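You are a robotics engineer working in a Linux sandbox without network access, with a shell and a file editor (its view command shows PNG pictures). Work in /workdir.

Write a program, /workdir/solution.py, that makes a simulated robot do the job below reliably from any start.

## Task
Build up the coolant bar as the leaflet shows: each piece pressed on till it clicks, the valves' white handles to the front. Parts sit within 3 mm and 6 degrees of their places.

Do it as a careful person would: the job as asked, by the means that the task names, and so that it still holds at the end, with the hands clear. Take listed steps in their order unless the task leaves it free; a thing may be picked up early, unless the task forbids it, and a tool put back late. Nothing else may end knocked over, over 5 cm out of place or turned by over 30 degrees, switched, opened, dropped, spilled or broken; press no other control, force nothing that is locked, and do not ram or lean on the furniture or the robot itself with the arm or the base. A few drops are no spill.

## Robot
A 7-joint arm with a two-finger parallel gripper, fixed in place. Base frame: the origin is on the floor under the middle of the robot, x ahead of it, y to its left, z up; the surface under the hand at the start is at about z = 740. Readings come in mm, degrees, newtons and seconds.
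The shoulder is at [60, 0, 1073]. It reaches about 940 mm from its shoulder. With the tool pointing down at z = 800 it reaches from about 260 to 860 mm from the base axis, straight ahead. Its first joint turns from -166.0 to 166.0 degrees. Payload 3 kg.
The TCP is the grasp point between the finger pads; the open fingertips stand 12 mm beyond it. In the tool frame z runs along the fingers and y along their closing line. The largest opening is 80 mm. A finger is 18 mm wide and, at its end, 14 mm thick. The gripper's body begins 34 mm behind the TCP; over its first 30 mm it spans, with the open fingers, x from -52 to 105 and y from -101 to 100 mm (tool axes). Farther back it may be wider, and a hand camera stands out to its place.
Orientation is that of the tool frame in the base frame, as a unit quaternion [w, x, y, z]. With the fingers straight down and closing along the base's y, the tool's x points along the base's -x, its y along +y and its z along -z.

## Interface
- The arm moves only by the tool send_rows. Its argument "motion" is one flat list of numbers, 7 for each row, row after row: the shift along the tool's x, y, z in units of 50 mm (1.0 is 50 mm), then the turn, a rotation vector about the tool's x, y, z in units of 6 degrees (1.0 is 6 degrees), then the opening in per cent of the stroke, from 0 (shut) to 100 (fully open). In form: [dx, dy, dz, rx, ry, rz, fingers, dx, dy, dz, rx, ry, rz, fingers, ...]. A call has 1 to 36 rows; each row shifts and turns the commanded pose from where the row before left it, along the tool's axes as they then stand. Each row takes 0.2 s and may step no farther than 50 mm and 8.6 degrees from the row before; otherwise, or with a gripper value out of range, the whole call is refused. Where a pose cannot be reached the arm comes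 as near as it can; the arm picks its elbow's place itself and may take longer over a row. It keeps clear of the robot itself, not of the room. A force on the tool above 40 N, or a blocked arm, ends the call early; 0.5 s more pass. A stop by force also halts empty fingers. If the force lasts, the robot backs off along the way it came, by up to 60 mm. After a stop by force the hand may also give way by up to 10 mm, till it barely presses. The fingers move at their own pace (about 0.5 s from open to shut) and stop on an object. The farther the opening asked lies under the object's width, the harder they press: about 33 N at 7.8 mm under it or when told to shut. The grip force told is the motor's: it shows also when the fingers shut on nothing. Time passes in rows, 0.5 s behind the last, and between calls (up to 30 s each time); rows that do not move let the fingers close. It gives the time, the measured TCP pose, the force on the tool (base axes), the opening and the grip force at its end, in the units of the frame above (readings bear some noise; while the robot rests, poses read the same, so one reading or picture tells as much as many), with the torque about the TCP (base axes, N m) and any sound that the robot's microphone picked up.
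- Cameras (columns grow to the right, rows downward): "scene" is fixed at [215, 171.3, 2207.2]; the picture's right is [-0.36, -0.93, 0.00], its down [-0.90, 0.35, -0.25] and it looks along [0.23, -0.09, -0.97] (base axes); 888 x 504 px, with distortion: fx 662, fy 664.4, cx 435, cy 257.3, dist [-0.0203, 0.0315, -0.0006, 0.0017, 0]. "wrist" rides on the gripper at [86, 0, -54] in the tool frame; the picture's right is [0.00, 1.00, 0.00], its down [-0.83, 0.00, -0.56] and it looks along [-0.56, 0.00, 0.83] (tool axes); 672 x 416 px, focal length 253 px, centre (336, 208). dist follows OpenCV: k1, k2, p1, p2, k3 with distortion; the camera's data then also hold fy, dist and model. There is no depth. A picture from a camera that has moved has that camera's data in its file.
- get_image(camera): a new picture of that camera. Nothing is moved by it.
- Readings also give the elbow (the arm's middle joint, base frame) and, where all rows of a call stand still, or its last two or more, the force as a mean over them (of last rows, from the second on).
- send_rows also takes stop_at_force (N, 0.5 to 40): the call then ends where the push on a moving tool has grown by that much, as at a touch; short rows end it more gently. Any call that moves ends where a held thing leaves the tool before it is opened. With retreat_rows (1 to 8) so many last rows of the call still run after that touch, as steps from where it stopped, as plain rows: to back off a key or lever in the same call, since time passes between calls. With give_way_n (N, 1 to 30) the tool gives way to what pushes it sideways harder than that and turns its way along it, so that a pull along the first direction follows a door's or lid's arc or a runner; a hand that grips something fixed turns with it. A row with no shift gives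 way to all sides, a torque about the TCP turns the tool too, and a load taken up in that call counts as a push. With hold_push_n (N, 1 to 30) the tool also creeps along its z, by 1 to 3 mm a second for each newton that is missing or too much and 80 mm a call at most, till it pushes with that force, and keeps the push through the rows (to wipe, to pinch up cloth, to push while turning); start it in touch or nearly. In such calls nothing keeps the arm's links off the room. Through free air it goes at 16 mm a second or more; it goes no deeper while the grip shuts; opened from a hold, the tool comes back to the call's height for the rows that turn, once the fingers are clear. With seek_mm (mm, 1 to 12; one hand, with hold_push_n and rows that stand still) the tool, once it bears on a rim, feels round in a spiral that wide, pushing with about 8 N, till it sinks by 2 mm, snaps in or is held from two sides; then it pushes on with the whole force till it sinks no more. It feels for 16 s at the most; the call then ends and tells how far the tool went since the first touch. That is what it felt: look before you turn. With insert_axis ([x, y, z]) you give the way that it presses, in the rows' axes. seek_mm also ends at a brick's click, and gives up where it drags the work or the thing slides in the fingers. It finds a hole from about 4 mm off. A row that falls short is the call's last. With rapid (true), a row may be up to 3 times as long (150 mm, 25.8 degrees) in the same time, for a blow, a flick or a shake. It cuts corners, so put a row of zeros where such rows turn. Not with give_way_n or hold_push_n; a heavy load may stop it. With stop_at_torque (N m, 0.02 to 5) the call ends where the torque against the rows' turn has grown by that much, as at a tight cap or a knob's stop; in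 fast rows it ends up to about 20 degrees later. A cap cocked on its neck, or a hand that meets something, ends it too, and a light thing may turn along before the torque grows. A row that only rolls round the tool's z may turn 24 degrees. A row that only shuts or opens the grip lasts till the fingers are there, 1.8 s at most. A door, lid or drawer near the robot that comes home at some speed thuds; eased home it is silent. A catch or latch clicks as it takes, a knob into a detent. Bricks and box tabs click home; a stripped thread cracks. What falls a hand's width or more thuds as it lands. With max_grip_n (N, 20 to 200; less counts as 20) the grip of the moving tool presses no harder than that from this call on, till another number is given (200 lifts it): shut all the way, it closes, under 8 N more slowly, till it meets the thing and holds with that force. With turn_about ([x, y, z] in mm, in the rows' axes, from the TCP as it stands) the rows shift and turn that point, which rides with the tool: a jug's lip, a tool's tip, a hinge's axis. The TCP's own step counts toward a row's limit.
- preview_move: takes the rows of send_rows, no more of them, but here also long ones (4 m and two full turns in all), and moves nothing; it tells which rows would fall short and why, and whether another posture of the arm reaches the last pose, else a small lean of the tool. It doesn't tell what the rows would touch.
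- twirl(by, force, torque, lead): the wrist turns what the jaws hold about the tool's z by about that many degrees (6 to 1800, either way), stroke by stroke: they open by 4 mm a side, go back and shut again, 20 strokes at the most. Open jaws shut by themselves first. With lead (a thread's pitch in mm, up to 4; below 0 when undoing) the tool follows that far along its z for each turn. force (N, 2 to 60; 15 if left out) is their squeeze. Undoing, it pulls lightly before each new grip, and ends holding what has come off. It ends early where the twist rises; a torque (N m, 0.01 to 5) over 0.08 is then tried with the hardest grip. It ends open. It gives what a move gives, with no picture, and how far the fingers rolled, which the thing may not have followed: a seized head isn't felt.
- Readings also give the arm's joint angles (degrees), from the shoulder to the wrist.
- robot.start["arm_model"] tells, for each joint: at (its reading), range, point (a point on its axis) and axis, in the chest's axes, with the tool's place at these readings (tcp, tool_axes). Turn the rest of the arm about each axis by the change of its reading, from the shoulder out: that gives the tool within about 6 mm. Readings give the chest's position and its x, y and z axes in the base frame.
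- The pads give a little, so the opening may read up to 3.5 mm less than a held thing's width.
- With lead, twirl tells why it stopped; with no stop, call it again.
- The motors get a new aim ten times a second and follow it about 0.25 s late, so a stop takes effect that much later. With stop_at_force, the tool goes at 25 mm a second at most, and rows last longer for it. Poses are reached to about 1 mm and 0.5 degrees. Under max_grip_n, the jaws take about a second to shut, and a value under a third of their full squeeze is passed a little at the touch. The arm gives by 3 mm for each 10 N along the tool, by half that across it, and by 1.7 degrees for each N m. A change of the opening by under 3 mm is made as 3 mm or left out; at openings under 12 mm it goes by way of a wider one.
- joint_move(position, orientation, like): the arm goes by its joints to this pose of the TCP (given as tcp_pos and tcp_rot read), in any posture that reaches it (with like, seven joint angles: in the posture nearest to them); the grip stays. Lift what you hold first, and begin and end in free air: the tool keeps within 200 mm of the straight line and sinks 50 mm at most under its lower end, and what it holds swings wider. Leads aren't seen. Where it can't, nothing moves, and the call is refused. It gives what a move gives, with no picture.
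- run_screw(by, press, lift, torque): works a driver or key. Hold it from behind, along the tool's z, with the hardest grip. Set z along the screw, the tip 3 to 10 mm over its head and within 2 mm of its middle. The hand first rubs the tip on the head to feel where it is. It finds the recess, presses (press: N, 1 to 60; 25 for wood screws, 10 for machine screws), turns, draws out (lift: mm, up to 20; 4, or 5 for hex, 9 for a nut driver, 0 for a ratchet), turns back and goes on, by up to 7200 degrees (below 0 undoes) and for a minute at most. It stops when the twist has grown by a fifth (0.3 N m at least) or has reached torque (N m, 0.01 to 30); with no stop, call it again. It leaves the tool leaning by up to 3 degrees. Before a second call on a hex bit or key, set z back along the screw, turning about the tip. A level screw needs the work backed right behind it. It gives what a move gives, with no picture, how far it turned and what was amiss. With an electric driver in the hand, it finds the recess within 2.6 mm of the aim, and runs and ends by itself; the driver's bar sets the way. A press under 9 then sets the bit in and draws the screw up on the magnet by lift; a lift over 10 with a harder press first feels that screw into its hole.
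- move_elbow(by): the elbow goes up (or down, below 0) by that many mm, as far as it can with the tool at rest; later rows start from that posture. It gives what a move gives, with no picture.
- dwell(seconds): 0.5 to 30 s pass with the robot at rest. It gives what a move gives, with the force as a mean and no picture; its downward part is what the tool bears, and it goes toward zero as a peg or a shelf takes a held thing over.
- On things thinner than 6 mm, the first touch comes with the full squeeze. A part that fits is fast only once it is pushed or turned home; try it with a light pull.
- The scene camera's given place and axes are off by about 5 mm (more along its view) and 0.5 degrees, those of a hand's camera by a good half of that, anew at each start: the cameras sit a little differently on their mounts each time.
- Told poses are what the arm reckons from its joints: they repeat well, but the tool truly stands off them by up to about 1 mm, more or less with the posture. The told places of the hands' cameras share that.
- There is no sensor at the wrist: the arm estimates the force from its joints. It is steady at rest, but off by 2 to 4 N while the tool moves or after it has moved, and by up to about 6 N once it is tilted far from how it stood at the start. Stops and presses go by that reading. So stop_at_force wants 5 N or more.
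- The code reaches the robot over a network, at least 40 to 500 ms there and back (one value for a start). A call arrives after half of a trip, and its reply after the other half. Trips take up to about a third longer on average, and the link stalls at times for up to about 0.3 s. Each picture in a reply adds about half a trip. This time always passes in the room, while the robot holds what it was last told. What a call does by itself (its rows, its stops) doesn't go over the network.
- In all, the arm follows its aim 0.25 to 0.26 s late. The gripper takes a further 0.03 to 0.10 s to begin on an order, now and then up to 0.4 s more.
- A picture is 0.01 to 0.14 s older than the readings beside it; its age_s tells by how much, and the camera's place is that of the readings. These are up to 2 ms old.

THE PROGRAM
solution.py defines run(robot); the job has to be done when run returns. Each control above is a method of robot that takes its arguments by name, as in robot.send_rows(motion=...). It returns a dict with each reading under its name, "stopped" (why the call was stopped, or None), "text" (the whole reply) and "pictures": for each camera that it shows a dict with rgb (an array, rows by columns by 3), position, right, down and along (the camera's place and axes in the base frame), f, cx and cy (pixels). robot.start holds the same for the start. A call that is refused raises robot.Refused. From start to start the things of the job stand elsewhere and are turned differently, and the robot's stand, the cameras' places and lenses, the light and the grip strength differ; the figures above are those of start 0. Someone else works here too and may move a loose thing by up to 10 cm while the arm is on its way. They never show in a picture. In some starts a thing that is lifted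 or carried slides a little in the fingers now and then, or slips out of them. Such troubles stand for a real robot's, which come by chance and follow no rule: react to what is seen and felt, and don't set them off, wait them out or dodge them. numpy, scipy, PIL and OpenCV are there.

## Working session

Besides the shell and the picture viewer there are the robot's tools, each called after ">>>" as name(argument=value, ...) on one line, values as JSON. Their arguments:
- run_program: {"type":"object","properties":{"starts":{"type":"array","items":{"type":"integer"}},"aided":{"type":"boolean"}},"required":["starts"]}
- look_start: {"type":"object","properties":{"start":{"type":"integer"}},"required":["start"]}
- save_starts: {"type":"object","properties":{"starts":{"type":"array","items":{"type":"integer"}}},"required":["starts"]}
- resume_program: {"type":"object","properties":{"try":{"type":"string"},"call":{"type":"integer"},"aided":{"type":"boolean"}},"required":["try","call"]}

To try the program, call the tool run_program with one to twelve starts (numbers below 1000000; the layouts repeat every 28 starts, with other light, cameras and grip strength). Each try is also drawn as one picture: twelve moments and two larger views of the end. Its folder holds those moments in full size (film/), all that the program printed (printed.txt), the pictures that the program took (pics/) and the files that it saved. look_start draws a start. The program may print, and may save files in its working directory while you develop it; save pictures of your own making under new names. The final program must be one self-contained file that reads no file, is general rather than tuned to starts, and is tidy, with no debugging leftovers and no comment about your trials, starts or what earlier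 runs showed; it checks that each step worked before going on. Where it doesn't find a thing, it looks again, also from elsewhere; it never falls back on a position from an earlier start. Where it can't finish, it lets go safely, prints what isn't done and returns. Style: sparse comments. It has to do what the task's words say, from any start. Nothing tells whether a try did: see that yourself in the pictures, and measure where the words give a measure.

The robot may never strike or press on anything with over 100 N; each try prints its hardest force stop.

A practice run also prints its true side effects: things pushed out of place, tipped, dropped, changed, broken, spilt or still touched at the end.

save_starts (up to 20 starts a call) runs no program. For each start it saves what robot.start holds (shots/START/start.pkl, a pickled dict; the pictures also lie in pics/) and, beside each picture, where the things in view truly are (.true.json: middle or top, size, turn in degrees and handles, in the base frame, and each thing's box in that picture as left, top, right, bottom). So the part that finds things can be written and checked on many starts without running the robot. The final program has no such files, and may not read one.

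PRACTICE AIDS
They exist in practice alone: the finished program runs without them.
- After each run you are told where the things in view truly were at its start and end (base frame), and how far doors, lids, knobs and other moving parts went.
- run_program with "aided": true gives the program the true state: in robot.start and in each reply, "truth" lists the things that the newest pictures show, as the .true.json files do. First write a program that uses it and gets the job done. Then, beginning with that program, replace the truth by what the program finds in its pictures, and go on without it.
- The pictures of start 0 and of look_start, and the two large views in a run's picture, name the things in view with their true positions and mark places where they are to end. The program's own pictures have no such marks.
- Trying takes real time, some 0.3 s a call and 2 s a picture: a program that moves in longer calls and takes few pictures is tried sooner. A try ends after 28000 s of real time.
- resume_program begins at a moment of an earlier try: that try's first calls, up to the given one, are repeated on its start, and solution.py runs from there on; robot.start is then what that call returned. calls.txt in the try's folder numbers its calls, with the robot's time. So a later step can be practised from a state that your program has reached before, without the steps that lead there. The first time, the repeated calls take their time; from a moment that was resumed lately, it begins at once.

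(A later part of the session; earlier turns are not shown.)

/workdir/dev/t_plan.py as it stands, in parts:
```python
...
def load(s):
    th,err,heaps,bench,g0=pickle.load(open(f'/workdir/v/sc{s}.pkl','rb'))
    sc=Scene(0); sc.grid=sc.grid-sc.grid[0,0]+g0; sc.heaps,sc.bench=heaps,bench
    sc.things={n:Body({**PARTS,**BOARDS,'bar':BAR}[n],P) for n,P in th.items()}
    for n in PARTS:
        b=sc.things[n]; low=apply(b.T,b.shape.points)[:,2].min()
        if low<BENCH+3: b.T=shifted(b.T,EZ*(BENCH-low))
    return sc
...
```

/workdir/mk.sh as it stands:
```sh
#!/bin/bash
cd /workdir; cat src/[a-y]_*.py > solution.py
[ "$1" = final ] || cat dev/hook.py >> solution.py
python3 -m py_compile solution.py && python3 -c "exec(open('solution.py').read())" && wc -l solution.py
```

```bash
cd /workdir && python3 - <<'E'
import json,glob,re,numpy as np
calls={int(l.split()[0]):(float(l.split()[1]),l.split()[3]) for l in open('runs/024_start24/calls.txt')}
fs=sorted(glob.glob('runs/024_start24/pics/*_wrist.json'),key=lambda f:int(f.split('/')[-1].split('_')[0]))
for f in fs:
    n=int(f.split('/')[-1].split('_')[0])
    if 300<n<1000 or n>1750:
        j=json.load(open(f)); print(n,calls.get(n,(0,))[0],np.round(j['position']).astype(int),end=' | ')
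E
```

```text
303 470.5 [506 343 912] | 310 478.5 [704 332 916] | 312 482.0 [705 340 856] | 325 507.8 [ 400  207 1131] | 329 513.6 [ 168  441 1130] | 335 520.6 [ 366  653 1171] | 339 525.2 [ 606  412 1170] | 342 528.4 [ 845  171 1170] | 349 543.7 [ 632  -26 1131] | 353 548.0 [426 436 883] | 358 554.2 [561 330 883] | 362 561.5 [487 363 912] | 366 569.2 [369 481 912] | 369 576.0 [460 389 911] | 374 579.9 [578 270 912] | 377 583.1 [625 224 912] | 382 588.2 [506 343 912] | 389 593.8 [735 458 944] | 391 595.0 [736 474 886] | 406 622.1 [652 272 856] | 408 624.5 [652 271 821] | 424 642.2 [653 272 796] | 426 647.0 [653 271 797] | 428 648.2 [652 269 800] | 437 668.5 [623 193 986] | 441 673.1 [475 342 986] | 448 688.3 [ 624  427 1022] | 464 703.8 [475 342 986] | 468 706.1 [623 193 986] | 473 711.7 [ 777  102 1045] | 475 715.0 [779 108 986] | 488 736.3 [ 584  510 1075] | 490 737.8 [ 581  512 1039] | 507 768.9 [ 581  511 1017] | 509 770.2 [ 582  511 1016] | 511 772.8 [ 582  512 1017] | 520 785.6 [ 484  315 1023] | 524 790.6 [ 321  479 1023] | 529 798.5 [748 190 870] | 531 799.7 [769 213 819] | 552 847.5 [ 400  207 1130] | 555 851.4 [ 167  441 1130] | 561 860.2 [ 366  653 1171] | 566 867.2 [ 606  412 1171] | 569 871.7 [ 845  172 1171] | 575 896.9 [ 633  -27 1130] | 579 901.0 [720 204 871] | 581 902.6 [751 220 821] | 596 928.8 [ 400  207 1130] | 599 931.8 [ 168  441 1130] | 605 940.2 [ 365  654 1171] | 609 945.7 [ 606  413 1170] | 612 948.8 [ 846  173 1171] | 619 957.2 [ 633  -27 1131] | 624 980.0 [740 220 895] | 626 981.7 [764 231 841] | 644 1012.4 [ 400  207 1131] | 647 1017.0 [ 167  441 1131] | 653 1025.0 [ 366  653 1170] | 657 1029.1 [ 606  412 1170] | 660 1032.9 [ 846  171 1171] | 666 1042.0 [ 633  -26 1131] | 672 1071.4 [781 317 960] | 674 1073.1 [802 346 911] | 690 1100.0 [ 399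  208 1130] | 693 1103.6 [ 169  440 1130] | 699 1112.8 [ 366  653 1170] | 706 1122.0 [ 605  412 1170] | 709 1128.1 [ 846  172 1171] | 715 1152.0 [ 633  -26 1131] | 720 1161.7 [761 200 874] | 722 1165.0 [784 225 823] | 740 1190.0 [ 400  207 1131] | 743 1194.6 [ 167  441 1130] | 749 1202.0 [ 366  653 1170] | 753 1206.8 [ 606  412 1170] | 756 1211.3 [ 845  172 1171] | 762 1233.1 [ 634  -26 1130] | 767 1244.3 [772 190 874] | 769 1247.3 [794 217 824] | 786 1269.8 [ 400  207 1130] | 789 1274.5 [ 168  440 1130] | 795 1282.0 [ 365  654 1170] | 799 1286.9 [ 605  412 1170] | 802 1291.5 [ 846  172 1170] | 809 1325.7 [ 633  -26 1131] | 814 1334.3 [767 194 874] | 816 1336.8 [789 220 825] | 833 1354.1 [ 400  207 1130] | 836 1359.6 [ 167  441 1130] | 843 1368.0 [ 365  653 1170] | 847 1374.5 [ 606  412 1171] | 850 1379.6 [ 846  171 1170] | 856 1399.4 [ 634  -27 1130] | 859 1401.0 [800 190 887] | 861 1408.5 [806 219 835] | 884 1442.8 [ 400  207 1130] | 887 1447.1 [ 167  441 1130] | 893 1453.4 [ 366  653 1170] | 897 1459.7 [ 605  412 1171] | 900 1482.6 [ 845  173 1170] | 906 1489.8 [ 633  -26 1130] | 911 1496.5 [761 201 874] | 913 1498.2 [785 224 825] | 931 1517.7 [ 400  207 1130] | 934 1523.8 [ 168  440 1131] | 940 1532.3 [ 366  653 1171] | 944 1536.2 [ 606  412 1170] | 947 1542.3 [ 846  172 1170] | 953 1554.9 [ 633  -27 1130] | 957 1561.1 [790 201 887] | 959 1564.7 [797 230 835] | 984 1606.3 [ 400  207 1131] | 987 1609.2 [ 168  441 1130] | 993 1617.4 [ 366  652 1170] | 997 1622.5 [ 606  412 1170] | 1755 2818.9 [482 390 936] | 1761 2826.2 [575 197 965] | 1764 2829.5 [623 193 986] | 1768 2835.9 [475 342 986] | 1771 2840.2 [ 399  207 1130] | 1774 2844.1 [ 167  440 1130] | 1780 2853.2 [ 366  653 1171] | 1786 2869.2 [ 605  413 1171] | 1789 2872.5 [ 845  172 1170] | 1795 2878.7 [ 633  -27 1130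] | 1801 2885.7 [354 432 936] | 1806 2915.3 [561 330 883] | 1811 2923.8 [ 485  316 1023] | 1815 2927.5 [ 322  479 1023] | 1820 2936.6 [482 391 936] | 1825 2942.4 [575 198 965] | 1828 2946.2 [ 400  208 1130] | 1831 2952.3 [ 166  441 1131] | 1837 2970.0 [ 365  653 1171] | 1841 2975.8 [ 606  413 1170] | 1844 2978.9 [ 845  173 1170] | 1850 2985.2 [ 633  -27 1130] | 1853 2988.5 [ 482  -15 1130] | 1856 3019.6 [ 305  162 1130] | 1859 3023.4 [ 128  338 1130] | 1863 3030.0 [  34  617 1131] | 1866 3034.4 [ 426  494 1130] | 1869 3038.2 [ 672  247 1131] | 1873 3044.4 [475 342 987] | 1877 3048.8 [623 192 985] | 1880 3054.2 [ 401  207 1130] | 1883 3058.1 [ 168  441 1131] | 1890 3066.1 [ 365  653 1171] | 1894 0 [ 606  412 1171] | 1897 0 [ 845  172 1171] | 1903 0 [ 633  -27 1130] | 1906 0 [ 481  -16 1130] | 1909 0 [ 306  161 1130] | 1912 0 [ 130  338 1131] | 1916 0 [  35  617 1131] | 1919 0 [ 426  494 1131] | 1922 0 [ 673  246 1130] | 1927 0 [354 432 936] | 1933 0 [533 329 883] | 1937 0 [ 485  316 1023] | 1941 0 [ 322  479 1023] | 1946 0 [482 391 937] | 1951 0 [581 271 927] | 1954 0 [626 224 912] | 1959 0 [507 343 914] | 1962 0 [ 400  208 1131] | 
```

```bash
cd /workdir && cat dev/lib.py; cat dev/sub.py; cat > dev/pics.py <<'E'
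import sys,cv2,numpy as np
run=sys.argv[1]; cols=int(sys.argv[2]); ims=[]
for n in sys.argv[3:]:
    im=cv2.imread(f'/workdir/runs/{run}/pics/{int(n):03d}_wrist.png'); cv2.putText(im,n,(5,25),0,0.8,(255,255,255),2); ims.append(im)
while len(ims)%cols: ims.append(0*ims[0])
cv2.imwrite('/workdir/v/m.png',np.vstack([np.hstack(ims[i:i+cols]) for i in range(0,len(ims),cols)]))
E
python3 dev/pics.py 024_start24 3 342 531 569 581 626 674 722 861 959
```

```text
import glob,pickle,time,sys
for f in sorted(glob.glob('/workdir/src/[a-y]_*.py')): exec(compile(open(f).read(),f,'exec'))
np.set_printoptions(precision=1,suppress=True,linewidth=170)
def survey_data(s):
    f=glob.glob(f'/workdir/runs/0[01][09]_start{s}/shots.pkl')[0]
    S=pickle.load(open(f,'rb')); T={}
    for o in S:
        for t in o['truth']: T.setdefault(t['name'],t)
    return S,T
SURVEYED=[0,1,2,3,4,5,6,7,8,9,10,11,12,14,17]
PAL=np.array([(60,0,60),(255,0,255),(90,130,170),(255,255,255),(0,0,0),(0,0,255),(0,200,0),(0,255,255),(255,80,0)],np.uint8)
def tile(ims,cols,path='/workdir/v/m.png'):
    ims=list(ims)
    while len(ims)%cols: ims.append(ims[0]*0)
    cv2.imwrite(path,np.vstack([np.hstack(ims[i:i+cols]) for i in range(0,len(ims),cols)]))
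def overlay(view,bodies,z=1,centre=None,half=None):
    im=view.rgb[:,:,::-1].clip(0,255).astype(np.uint8); o=np.zeros(2)
    if centre is not None:
        c=view.project(centre).round(); im=cv2.getRectSubPix(im,(2*half+1,2*half+1),tuple(map(float,c))); o=c-half
    im=cv2.resize(im,None,fx=z,fy=z,interpolation=cv2.INTER_CUBIC)
    for b in bodies:
        for p in outline(view,b)[1]:
            q=((p-o+.5)*z-.5).round().astype(int)
            if abs(q).max()<5000: cv2.circle(im,tuple(map(int,q)),int(z>3),(255,0,255),-1)
    return im
SHAPES={**PARTS,**BOARDS,'bar':BAR}
def recall(run,n):
    d=pickle.load(open(glob.glob(f'/workdir/runs/{run}/v{n:03d}.pkl')[0],'rb'))
    p=dict(d['pic']); p['rgb']=cv2.imdecode(p['rgb'],1)
    lens=Lens(p['rgb'])
    if d['lens']: vars(lens).update(d['lens'])
    v=View(p,d['width'],lens); d['things']={n:Body(SHAPES[n],T) for n,T in d['things'].items()}
    d['held']=d['load'] and Body(PARTS[d['load']['name']],v.tool@inverse(d['load']['grip']))
    return v,d
class Stub:
    pass
def job_at(run,n):
    v,d=recall(run,n); j=Job.__new__(Job); j.scene=Scene(0); j.lens=v.lens
    try:
        s=pickle.load(open(glob.glob(f'/workdir/runs/{run}/scene.pkl')[0],'rb')); j.scene.grid=j.scene.grid-j.scene.grid[0,0]+s['g0']; j.scene.heaps,j.scene.bench=s['heaps'],s['bench']
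    except Exception as e: print('no scene')
    j.things=j.scene.things; j.things.update(d['things']); j.mounted=j.scene.mounted; j.mounted|=d['mounted']
    j.arm=Stub(); j.arm.q=d['q']; j.arm.width=d['width']; j.arm.T=tool_pose(d['q']); j.planner=Planner(j.scene,j.arm); j.load=d['load'] and Load(**d['load'])
    j.shunned={n:[] for n in PARTS}
    return j,v,d
def sub(f,*pairs):
    s=open(f).read()
    for a,b in pairs:
        assert a in s,(f,a)
        s=s.replace(a,b)
    open(f,'w').write(s)
def cut(f,a,b,new):
    s=open(f).read(); i=s.index(a); k=s.index(b,i); open(f,'w').write(s[:i]+new+s[k:])
```

View /workdir/v/m.png

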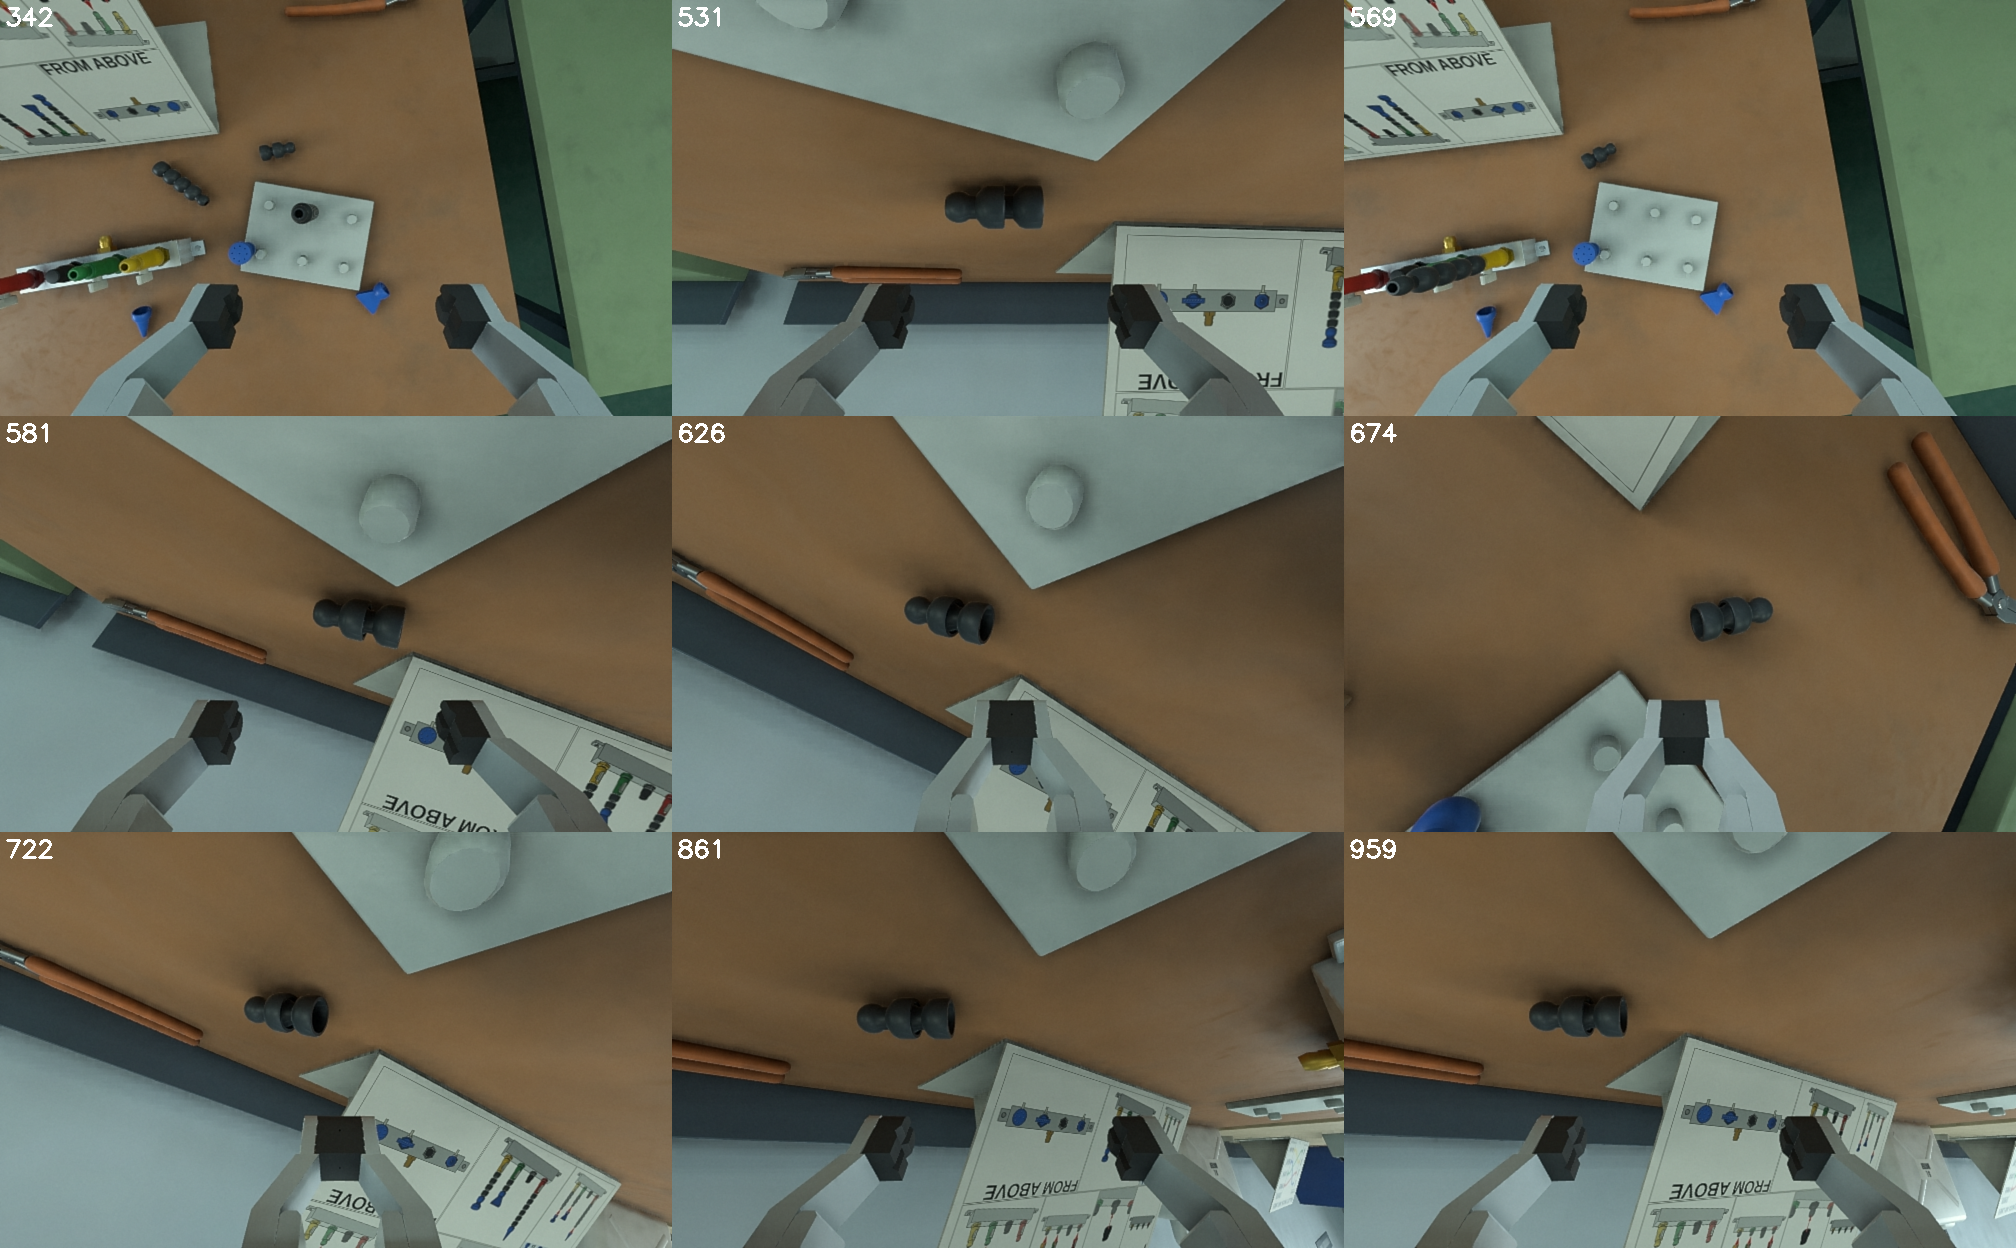

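```bash
cd /workdir && python3 - <<'E'
import json,glob,re,numpy as np,cv2
calls={int(l.split()[0]):(float(l.split()[1]),l.split()[3]) for l in open('runs/024_start24/calls.txt')}
fs=sorted(glob.glob('runs/024_start24/pics/*_wrist.json'),key=lambda f:int(f.split('/')[-1].split('_')[0]))
ims=[]
for f in fs:
    n=int(f.split('/')[-1].split('_')[0]); j=json.load(open(f))
    if n>540 and np.linalg.norm(np.array(j['position'])-(400,207,1130))<5:
        im=cv2.imread(f.replace('.json','.png'))[90:260,230:480].copy(); cv2.putText(im,str(n),(5,20),0,0.6,(255,255,255),2); ims.append(im)
while len(ims)%7: ims.append(0*ims[0])
cv2.imwrite('v/m.png',np.vstack([np.hstack(ims[i:i+7]) for i in range(0,len(ims),7)]))
E
```

```text
(no output)
```

View /workdir/v/m.png

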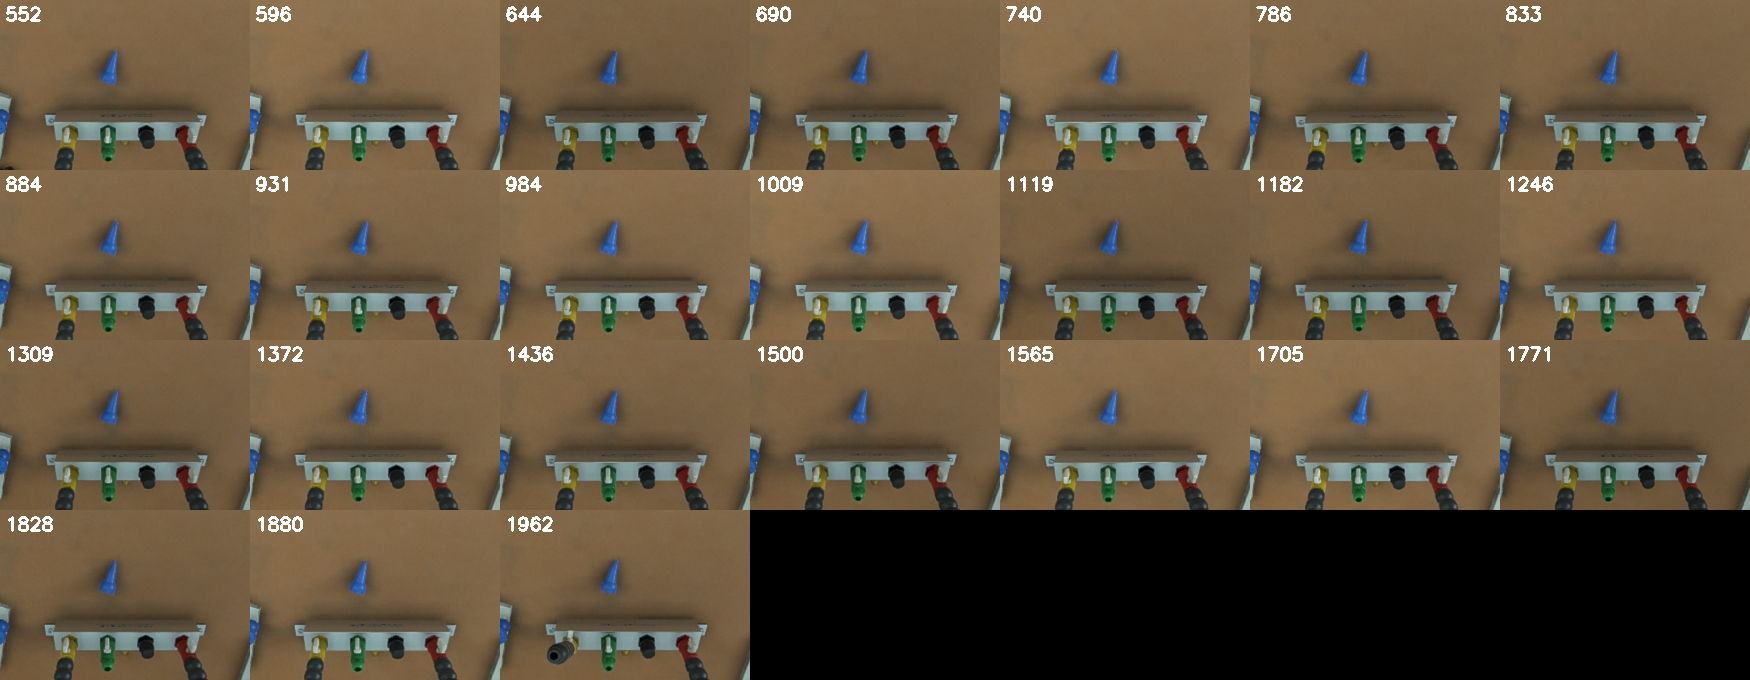

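```bash
cd /workdir && ./mk.sh && cat src/d_scene.py
```

```text
2220 solution.py


# ---------------------------------------------------------------- finding things

CELL = 4.0
SUPPORTS = (BENCH, BENCH + 12)
RESTING = {"cap": (0, 90, 180), "valve": (0, 93), "pipe": (0, 90), "jet": (0, 105), "fan": (0, 104, 180),
           "rose": (0, 82, 180)}


def kind(name):
    return name.split()[-1]


def keyed(name):
    return kind(name) in ("valve", "fan")


def bench_heading(picture):
    """Roughly where the bench lies, from the fixed camera's picture."""
    radius, bearing = np.meshgrid(np.arange(250, 1100, 10.0), np.arange(-150, 150, 1.0))
    spots = level(bearing) * radius[..., None]
    P = (spots + BENCH * EZ - picture["position"]) @ np.array([picture[k] for k in ("right", "down", "along")]).T
    a, b, _ = chroma(sample(picture["rgb"], P[..., :2] / P[..., 2:] * picture["f"] + (picture["cx"], picture["cy"])))
    wood = ndimage.binary_opening((a > 0.09) & (b > 0.11), iterations=2)
    if wood.sum() < 300:
        return heading(np.asarray(picture["along"]))
    moments = cv2.moments(cv2.convexHull(spots[wood][:, :2].astype(np.float32)))
    return heading(np.array([moments["m10"], moments["m01"]]))


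def laid(shape, R, spot, support):
    """Pose of a shape with its middle over a spot and its lowest point on a support."""
    return pose(R, np.r_[spot[:2] - (R @ shape.middle)[:2], support - (shape.points @ R[2]).min()])


def resting(name, propped=False):
    """Orientations in which a part comes to rest, on its own or propped against something."""
    found = []
    for tilt in RESTING[kind(name)] + (25, 50, 72, 125, 150, 180) * propped:
        upright = tilt % 180 == 0
        spins = (17, 163) if kind(name) == "valve" and not upright else (0, 90) if name == "fan" and propped else (0,)
        yaws = np.arange(0, 360, 15) if not upright else (0, 60, 120) if name == "fan" else (0,)
        lie = turn(EX if name == "fan" else EY, tilt)
        found += [turn(EZ, yaw) @ lie @ turn(EZ, spin) for spin in spins for yaw in yaws]
    return np.array(found)


def probes(shape):
    """Points that fill a shape, and points just outside its sides and ends."""
    steps = np.arange(-26, 27, 2.5)
    grid = corners(steps, steps, np.arange(-6, shape.length + 7, 2.5))
    d = shape.distances(grid)[:, [colour == shape.colour for colour, _ in shape.pieces]].min(1)
    pick = np.random.default_rng(0).permutation
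    return pick(grid[d < -1.5])[:90], pick(grid[(d > 4) & (d < 7)])[:70]


PROBES = {name: probes(shape) for name, shape in PARTS.items()}


def heap(mask, height, face=None):
    """An obstacle over some cells: their distance map, its top, and a plane that it stays behind."""
    return ndimage.distance_transform_edt(~mask) * CELL - CELL, BENCH + height, face


def leaflet_face(spots):
    """The plane of the leaning leaflet, if these cells end toward the robot in an edge as long as its foot."""
    rim = cv2.approxPolyDP(cv2.convexHull(spots[:, :2].astype(np.float32)), 10, True)[:, 0]
    for a, b in zip(rim, np.roll(rim, 1, 0)):
        normal = level(heading(b - a) + 90)
        normal *= -np.sign(normal[:2] @ a)
        edge = (spots @ normal).max()
        if 370 < np.linalg.norm(b - a) < 460 and normal[:2] @ unit(a + b) < -0.8 and edge < normal[:2] @ a + 20:
            return np.r_[normal + 0.42 * EZ, -edge - 6 - 0.42 * BENCH] / np.hypot(1, 0.42)
    return None


class Scene:
    """What stands on the bench."""

    def __init__(self, bearing):
        self.centre_on(bearing)
        self.things = {}
        self.mounted = set()
        self.bench = np.ones(self.grid.shape[:2], bool)
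        self.heaps = [heap(self.bench, 275)]

    def centre_on(self, bearing):
        steps = np.arange(-860, 860, CELL)
        self.grid = np.stack(np.meshgrid(steps, steps, [0.0], indexing="ij"), -1)[:, :, 0] + 650 * level(bearing)

    def others(self, *names):
        return [body for name, body in self.things.items() if name not in names]

    def space(self, name):
        """For each cell, how far it is to the bench's edge or to anything but this part."""
        return ndimage.distance_transform_edt(self.bench & ~self.footprint(self.others(name), 0)) * CELL

    def cell(self, points):
        index = np.round((points[..., :2] - self.grid[0, 0, :2]) / CELL).astype(int)
        return tuple(np.moveaxis(np.clip(index, 0, len(self.grid) - 1), -1, 0))

    def plane(self, views, height):
        return np.array([view.at(self.grid + height * EZ) for view in views])

    def footprint(self, bodies, margin):
        canvas = np.zeros(self.bench.shape, np.uint8)
        for body in bodies:
            paint(canvas, [(apply(body.T, V) - self.grid[0, 0])[:, 1::-1] / CELL for _, V in body.shape.pieces])
        return grown(canvas, int(margin / CELL))

    def find_bar(self, views):
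        labels = self.plane(views, BENCH + 45)
        seen = np.maximum((labels != UNSEEN).sum(0), 2)
        votes = {c: ndimage.gaussian_filter((labels == c).sum(0) / seen, 2.0) for c in PORTS}
        spots = self.grid[votes[RED] > 0.08]
        yaws = np.arange(0, 360, 1.0)
        places = {c: spots[:, None] + level(yaws) * (x - PORTS[RED]) for c, x in PORTS.items()}
        scores = np.prod([votes[c][self.cell(places[c])] + 0.01 for c in PORTS], 0)
        if scores.size == 0 or scores.max() < 1e-4:
            return False
        i, k = np.unravel_index(scores.argmax(), scores.shape)
        bar = Body(BAR, pose(turn(EZ, yaws[k]), spots[i] - level(yaws[k]) * PORTS[RED] + BENCH * EZ))
        if adjust(views, [flat(bar, 0.5)], reaches=(8, 6, 4, 3, 2, 2), calibrate=True)[0] < 0.35:
            return False
        self.things["bar"] = bar
        return True

    def find_boards(self, views):
        top = self.plane(views, BENCH + 12)
        bare = (top == WOOD).any(0)
        white = (top == WHITE).sum(0) / np.maximum((top != UNSEEN).sum(0), 1)
        inner = np.where(bare, -1.0, white) * ~self.footprint([self.things["bar"]], 4)
        outer = (self.plane(views, BENCH) == WOOD).any(0) * 1.0
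        inner, outer = (image[::2, ::2].astype(np.float32) for image in (inner, outer))
        window = corners(*[np.arange(-18, 19) * 2 * CELL] * 2, (0,))
        for name, shape in BOARDS.items():
            self.things.pop(name, None)
            scores = []
            for yaw in range(0, 180, 4):
                d = (np.abs(window @ turn(EZ, yaw))[:, :2] - shape.halves[0, :2]).max(1).reshape(37, 37)
                fill, rim = d < -3, (d > 3) & (d < 16)
                score = cv2.filter2D(inner, -1, fill / fill.sum()) + cv2.filter2D(outer, -1, rim / rim.sum())
                scores.append((score.max(), yaw, score.argmax()))
            score, yaw, index = max(scores)
            if score < 1.2:
                continue
            spot = self.grid[::2, ::2].reshape(-1, 3)[index] + BENCH * EZ
            tries = [Body(shape, pose(turn(EZ, yaw + quarter), spot)) for quarter in (0, 90)]
            shares = [adjust(views, [flat(body)], self.others(), (8, 6, 4, 2, 2)) for body in tries]
            self.things[name] = tries[int(np.argmax(shares))]
            inner[self.footprint([self.things[name]], 0)[::2, ::2]] = -1

    def find_heaps(self, views):
        """Marks the bench top, and on it whatever is neither part nor board: tall things and low ones."""
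        labels = self.plane(views, BENCH)
        bare = (labels == WOOD).any(0)
        regions, _ = ndimage.label(ndimage.binary_opening(bare, iterations=2))
        largest = regions == np.bincount(regions[regions > 0]).argmax()
        bare &= grown(largest, 4)
        self.bench = ~grown(paint(np.zeros(bare.shape, np.uint8), [np.argwhere(largest)[:, ::-1]]) == 0, 4)
        covered = ~bare & (labels != UNSEEN).any(0) & ~self.footprint(self.others(), 8)
        pale = ndimage.binary_closing((labels == WHITE).any(0), iterations=4)
        far = np.linalg.norm(self.grid, axis=-1) > 480
        tall = ndimage.binary_opening(covered & pale & far, np.ones((13, 13)))
        tall = ndimage.binary_fill_holes(ndimage.binary_dilation(tall, iterations=8, mask=covered))
        low = ndimage.binary_opening(covered & self.bench & ~tall, np.ones((2, 2)))
        regions, count = ndimage.label(tall & self.bench)
        self.bench &= ~tall & (np.linalg.norm(self.grid, axis=-1) < 1080)
        self.heaps = []
        for region in (regions == i + 1 for i in range(count)):
            face = leaflet_face(self.grid[region])
            if face is not None:
                self.heaps.append(heap(region, 275, face))
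                tall &= ~grown(region, 6)
        self.heaps += [heap(mask, height) for mask, height in ((tall, 275), (low, 22)) if mask.any()]

    def evidence(self, view, colour, point, others):
        """For each pixel: +1 if it shows the colour, -1 if it rules the colour out, else 0."""
        labels = view.labels
        weights = (labels == colour).astype(np.float32) - ((labels == WOOD) | (labels == WHITE))
        return weights * ~grown(view.clutter(point, 120, (BLACK, RED, GREEN, YELLOW, BLUE), others), 1)

    def clusters(self, views, colour, others):
        """Groups of bench cells over which the views agree on a colour."""
        hits = np.zeros(self.bench.shape, bool)
        for height in (752, 764, 778):
            labels = self.plane(views, height)
            yes, no = (labels == colour).sum(0), np.isin(labels, (WOOD, WHITE)).sum(0)
            hits |= (yes >= min(2, len(views))) & ((labels == WOOD).sum(0) <= yes // 3) & (no <= yes)
        fixed = [body for body in others if body.shape is BAR or body.shape.colour == colour]
        hits &= self.bench & ~self.footprint(fixed, 0)
        regions, count = ndimage.label(grown(hits, 2))
        groups = [self.grid[hits & (regions == i + 1)] for i in range(count)]
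        return sorted((spots for spots in groups if 6 <= len(spots) < 1500), key=len, reverse=True)[:12]

    def guesses(self, names, views, spots, weights, propped):
        """For each part, the resting poses that best fill what is seen over a group of cells."""
        low = np.r_[spots.min(0)[:2] - 20, BENCH]
        high = np.r_[spots.max(0)[:2] + 20, BENCH + 20 + max(PARTS[name].length for name in names)]
        axes = [np.arange(a, b, 2.5) for a, b in zip(low, high)]
        voxels = np.stack(np.meshgrid(*axes, indexing="ij"), -1)
        votes = np.array([sample(w, view.project(voxels).reshape(len(voxels), -1, 2), False)
                          for view, w in zip(views, weights)]).reshape((-1,) + voxels.shape[:3])
        field = np.pad((votes.sum(0) - (votes < 0).sum(0)) / np.maximum((votes != 0).sum(0), 2), 1, constant_values=-2)
        field = np.maximum(field, -1)

        def read(points):
            index = np.clip(np.round((points - low) / 2.5).astype(int) + 1, 0, np.array(field.shape) - 1)
            return field[index[..., 0], index[..., 1], index[..., 2]]

        for name in names:
            shape, (fill, rim) = PARTS[name], PROBES[name]
            poses, scores = [], []
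            for R, support in itertools.product(resting(name, propped), SUPPORTS):
                T = laid(shape, R, np.zeros(2), support)
                good = spots[read(spots + apply(T, shape.middle)) > -0.3]
                if len(good):
                    score = (read(good[:, None] + apply(T, fill)).mean(1)
                             - 0.5 * np.maximum(read(good[:, None] + apply(T, rim)), 0).mean(1))
                    poses.append(shifted(T, good[score.argmax()]))
                    scores.append(score.max())
            kept = []
            for i in np.argsort(scores)[::-1]:
                if scores[i] < max(-0.05, max(scores) - 0.4):
                    break
                body, upright = Body(shape, poses[i]), abs(poses[i][2, 2]) > 0.9
                if (upright or len(kept) < 5) and all(
                        angle(body.T[:3, 2], k.T[:3, 2]) > 25 or np.linalg.norm(body.middle - k.middle) > 15
                        for k in kept):
                    kept.append(body)
                    yield scores[i] + 0.1 * upright, name, Body(shape, poses[i])

    def pixels(self, body, views, weights, colour):
        """The evidence under a body's silhouette, and the pixels that it claims."""
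        gain, claimed = np.zeros(2), []
        for i, (view, w) in enumerate(zip(views, weights)):
            index = np.flatnonzero(view.silhouette(body, colour))
            values = w.ravel()[index]
            gain += (values > 0).sum(), (values < 0).sum()
            claimed.append(index[values > 0] + i * w.size)
        return gain, np.concatenate(claimed)

    def refine(self, name, body, views, others):
        adjust(views, [free(body)], others, (5, 4, 3))
        starts, fits = [body.T], []
        if keyed(name):
            spin(body, views)
            starts += [body.T] * int(apart(body.T, starts[0])[1] > 8)
        for T in starts:
            body.T = T
            fits.append((adjust(views, [free(body, 4, 12)], others, (4, 3, 2, 2))[0], body.T))
        share, body.T = max(fits, key=lambda fit: fit[0])
        return share

    def lengthened(self, name, pipes, views):
        """Guesses for a pipe, from those fitted so far that may only be a stretch of it."""
        shape = PARTS[name]
        for body, weights in list(pipes) if kind(name) == "pipe" else ():
            for back in np.arange(0, shape.length - body.shape.length + 1, PITCH):
                guess = Body(shape, shifted(body.T, -back * body.T[:3, 2]))
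                if not any(other.shape is shape and np.linalg.norm(other.T[:3, 3] - guess.T[:3, 3]) < 8
                           for other, _ in pipes):
                    (yes, no), _ = self.pixels(guess, views, weights, BLACK)
                    if yes > 3 * no:
                        yield 1.0, name, guess, weights

    def find_parts(self, names, views, near=None, propped=False):
        """Looks for parts of one colour, anywhere or near a point. Those that aren't seen are struck off."""
        colour, others = PARTS[names[0]].colour, self.others(*names)
        options = {name: [(0.0, None, np.zeros(0, int))] for name in names}
        guesses, pipes = [], []
        for spots in self.clusters(views, colour, others):
            if near is None or np.linalg.norm((spots - near)[:, :2], axis=1).min() < 30:
                weights = [self.evidence(view, colour, spots.mean(0) + (BENCH + 15) * EZ, others) for view in views]
                guesses += [guess + (weights,) for guess in self.guesses(names, views, spots, weights, propped)]
        for name in sorted(names, key=lambda name: PARTS[name].length):
            ranked = sorted((guess for guess in guesses if guess[1] == name), key=lambda guess: -guess[0])[:7]
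            if name in self.things:
                weights = [self.evidence(view, colour, self.things[name].middle, others) for view in views]
                ranked.insert(0, (1.0, name, Body(PARTS[name], self.things[name].T), weights))
            for score, _, body, weights in itertools.chain(ranked, self.lengthened(name, pipes, views)):
                if len(options[name]) > 3 and ranked[1:] and score < ranked[1][0] - 0.3:
                    continue
                share = self.refine(name, body, views, others)
                (yes, no), claimed = self.pixels(body, views, weights, colour)
                sunk = BENCH - apply(body.T, body.shape.points)[:, 2].min()
                if yes > 1.2 * no and share > 0.45 and -30 < sunk < 5:
                    favour = 1.3 if name == "cap" and body.T[2, 2] > 0.85 else 1
                    options[name].append(((yes - no) * share * favour, body, claimed))
                    pipes += [(body, weights)] * (kind(name) == "pipe")
        options = list(options.values())
        total = np.zeros([len(found) for found in options])
        for i, found in enumerate(options):
            total += np.expand_dims([o[0] for o in found], [a for a in range(len(names)) if a != i])
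            for k in range(i):
                shared = [[len(np.intersect1d(a[2], b[2], True)) for b in found] for a in options[k]]
                total -= 1.5 * np.expand_dims(shared, [a for a in range(len(names)) if a not in (i, k)])
        for name, found, choice in zip(names, options, np.unravel_index(total.argmax(), total.shape)):
            self.things.pop(name, None)
            if found[choice][1] is not None:
                self.things[name] = found[choice][1]

    def rested(self, name, T, eye=None):
        """The nearest pose in which a part rests by itself, on the same line of sight if an eye is given."""
        shape, up, ups = PARTS[name], T[2, :3], resting(name)[:, 2]
        if kind(name) != "valve":
            ups = ups @ turn(EZ, 180 * (up[1] < 0) if name == "fan" else heading(-up)).T
        R, middle = swing(T[:3, :3] @ ups[angle(ups, up).argmin()], EZ) @ T[:3, :3], apply(T, shape.middle)
        below = np.array([[*middle[:2], BENCH + 6]])
        on_board = any(self.things[n].distance(below)[0] < 0 for n in BOARDS if n in self.things)
        T = laid(shape, R, middle, SUPPORTS[on_board])
        ray = -EZ if eye is None else unit(middle - eye)
        return shifted(T, (apply(T, shape.middle) - middle)[2] * ray * (1, 1, 0) / min(ray[2], -0.5))

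    def find_close(self, name, views):
        """Fits a loose part again. Pictures from one side hardly show its height, so resting poses are favoured."""
        known, others = self.things[name], self.others(name)

        def fit(T, favour):
            body = Body(known.shape, T)
            return adjust(views, [flat(body, 0.1)], others)[0] + favour, body

        rest = self.rested(name, known.T)
        sure = np.linalg.norm(apply(rest - known.T, known.shape.points), axis=1).max() < 4
        fits = [fit(rest if sure else known.T, 0.15)]
        if fits[0][0] < 0.9:
            self.find_parts([name], views, known.middle)
            if name in self.things:
                T = self.things.pop(name).T
                fits += [fit(self.rested(name, T, views[-1].eye), 0.1), fit(T, 0)]
        share, body = max(fits, key=lambda found: found[0])
        if share > 0.55:
            self.things[name] = body

    def disturbed(self, view, point):
        """Whether a loose thing near a point is no longer where it was."""
        for name, body in self.things.items():
            if name == "bar" or name in self.mounted or np.linalg.norm(body.middle - point) > 130 + body.shape.span:
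                continue
            if name in BOARDS:
                top = corners(*[np.linspace(6 - half, half - 6, 12) for half in body.shape.halves[0, :2]], (12,))
                labels = view.at(apply(body.T, top)[None])
                gone, there = (labels == WOOD).sum(), (labels == WHITE).sum() / 6
            else:
                weights = self.evidence(view, body.shape.colour, body.middle, self.others(name))
                votes = sample(weights, view.project(apply(body.T, PROBES[name][0])[None]), False)
                gone, there = (votes < 0).sum() / 2, (votes > 0).sum()
            if gone > max(there, 12):
                return True
        return False

    def find_all(self, views):
        """Everything but the bar and what is mounted on it. Returns the parts that weren't found."""
        loose = [name for name in PARTS if name not in self.mounted]
        for name in loose:
            self.things.pop(name, None)
        self.find_boards(views)
        self.find_heaps(views)
        for colour in (RED, GREEN, YELLOW, BLUE, BLACK):
            names = [name for name in loose if PARTS[name].colour == colour]
            if names:
                self.find_parts(names, views)
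        for name in loose:
            body = self.things.get(name)
            if body is None:
                self.find_parts([name], views, propped=True)
            elif min(o.distance(apply(body.T, body.shape.points)).min() for o in self.others(name, *BOARDS)) < 15:
                self.find_parts([name], views, body.middle)
        self.find_heaps(views)
        return [name for name in loose if name not in self.things]


def filling(name, poses, views):
    """How well a part fills its colour in the pictures, at each of these poses."""
    colour, (fill, rim), scores = PARTS[name].colour, PROBES[name], np.zeros(len(poses))
    behind = [label for label in (WOOD, WHITE) if label not in PARTS[name].colours]
    for view in views:
        inner, outer = view.at(apply(poses, fill)), view.at(apply(poses, rim))
        scores += ((inner == colour) * 1.0 - np.isin(inner, behind)).mean(1) - 0.3 * (outer == colour).mean(1)
    return scores


def spin(body, views):
    """Turns a valve or the fan about its axis to where the pictures show its handle or blade."""
    shape = body.shape
    turns = body.T @ pose(turn(EZ, np.arange(0, 360, 6.0)))
    scores = np.zeros(len(turns))
    for view in views:
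        if shape.colour == BLUE:
            labels = view.at(apply(turns, corners((-15, -11, 11, 15), (0,), (36, 40, 43))))
            scores += ((labels == BLUE) * 1.0 - np.isin(labels, (WOOD, WHITE))).sum(1)
            continue
        inner = apply(turns, corners((-1.5, 1.5), (-26, -23, -20), (20, 24, 28, 32, 35)))
        rim = apply(turns, np.r_[corners((-3, 3), (-28.4,), (19, 25, 31, 37)),
                                 corners((-3, 3), (-25, -19), (16.5, 38.8))])
        core = view.silhouette(body, shape.colour)
        labels, over = view.at(inner), sample(core.view(np.uint8), view.project(inner), False) > 0
        facing = (turns[:, :3, 1] @ unit(body.middle - view.eye) > 0)[:, None]
        covering = facing * ((labels == WHITE) * 1.0 - (labels == shape.colour))
        scores += np.where(over, covering, -1.0 * (labels == WOOD)).sum(1)
        slope = np.hypot(*np.gradient(np.log(view.rgb.mean(-1) + 10)))
        contrast = (np.minimum(slope / 0.05, 1) - 0.5) * ~grown(core, 2) * (view.labels != UNSEEN)
        scores += 2 * sample(contrast.astype(np.float32), view.project(rim)).sum(1)
    body.T = turns[ndimage.gaussian_filter1d(scores, 2, mode="wrap").argmax()]
```

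>>> run_program(starts=[24], aided=true)

```text
start 24: the program ran to its end; ended at 1474 s after 943 calls; force stops 0; side effects: none; picture: runs/025_start24/film.png
truly, at the start (base frame, mm): blanking cap middle [294.0, 574.0, 752.0], turned -115.0 degrees; red valve middle [394.0, 755.0, 781.0], turned -43.0 degrees; green valve middle [337.0, 517.0, 750.0], turned 31.0 degrees; yellow valve middle [451.0, 703.0, 781.0], turned -31.0 degrees; long jointed pipe middle [817.0, 203.0, 823.0], turned -65.0 degrees; short jointed pipe middle [869.0, 306.0, 753.0], turned -43.0 degrees; medium jointed pipe middle [705.0, 399.0, 753.0], turned -91.0 degrees; jet nozzle middle [506.0, 326.0, 749.0], turned -133.0 degrees; fan nozzle middle [762.0, 37.0, 750.0], turned -102.0 degrees; rose nozzle middle [707.0, 253.0, 771.0], turned -103.0 degrees; valve board middle [400.0, 706.0, 751.0], turned -43.0 degrees
truly, at the end (base frame, mm): blanking cap middle [539.0, 444.0, 803.0], turned -119.0 degrees; red valve middle [488.0, 484.0, 819.0], turned -45.0 degrees; green valve middle [580.0, 392.0, 819.0], turned -43.0 degrees; yellow valve middle [626.0, 346.0, 819.0], turned -45.0 degrees; long jointed pipe middle [493.0, 490.0, 906.0], turned 96.0 degrees; short jointed pipe middle [585.0, 397.0, 864.0], turned -153.0 degrees; medium jointed pipe middle [632.0, 352.0, 885.0], turned -82.0 degrees; jet nozzle middle [493.0, 490.0, 989.0], turned -54.0 degrees; fan nozzle middle [585.0, 397.0, 902.0], turned 135.0 degrees; rose nozzle middle [632.0, 352.0, 940.0], turned 60.0 degrees
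The coolant bar is built.
t 1473.2 mounted 10
```

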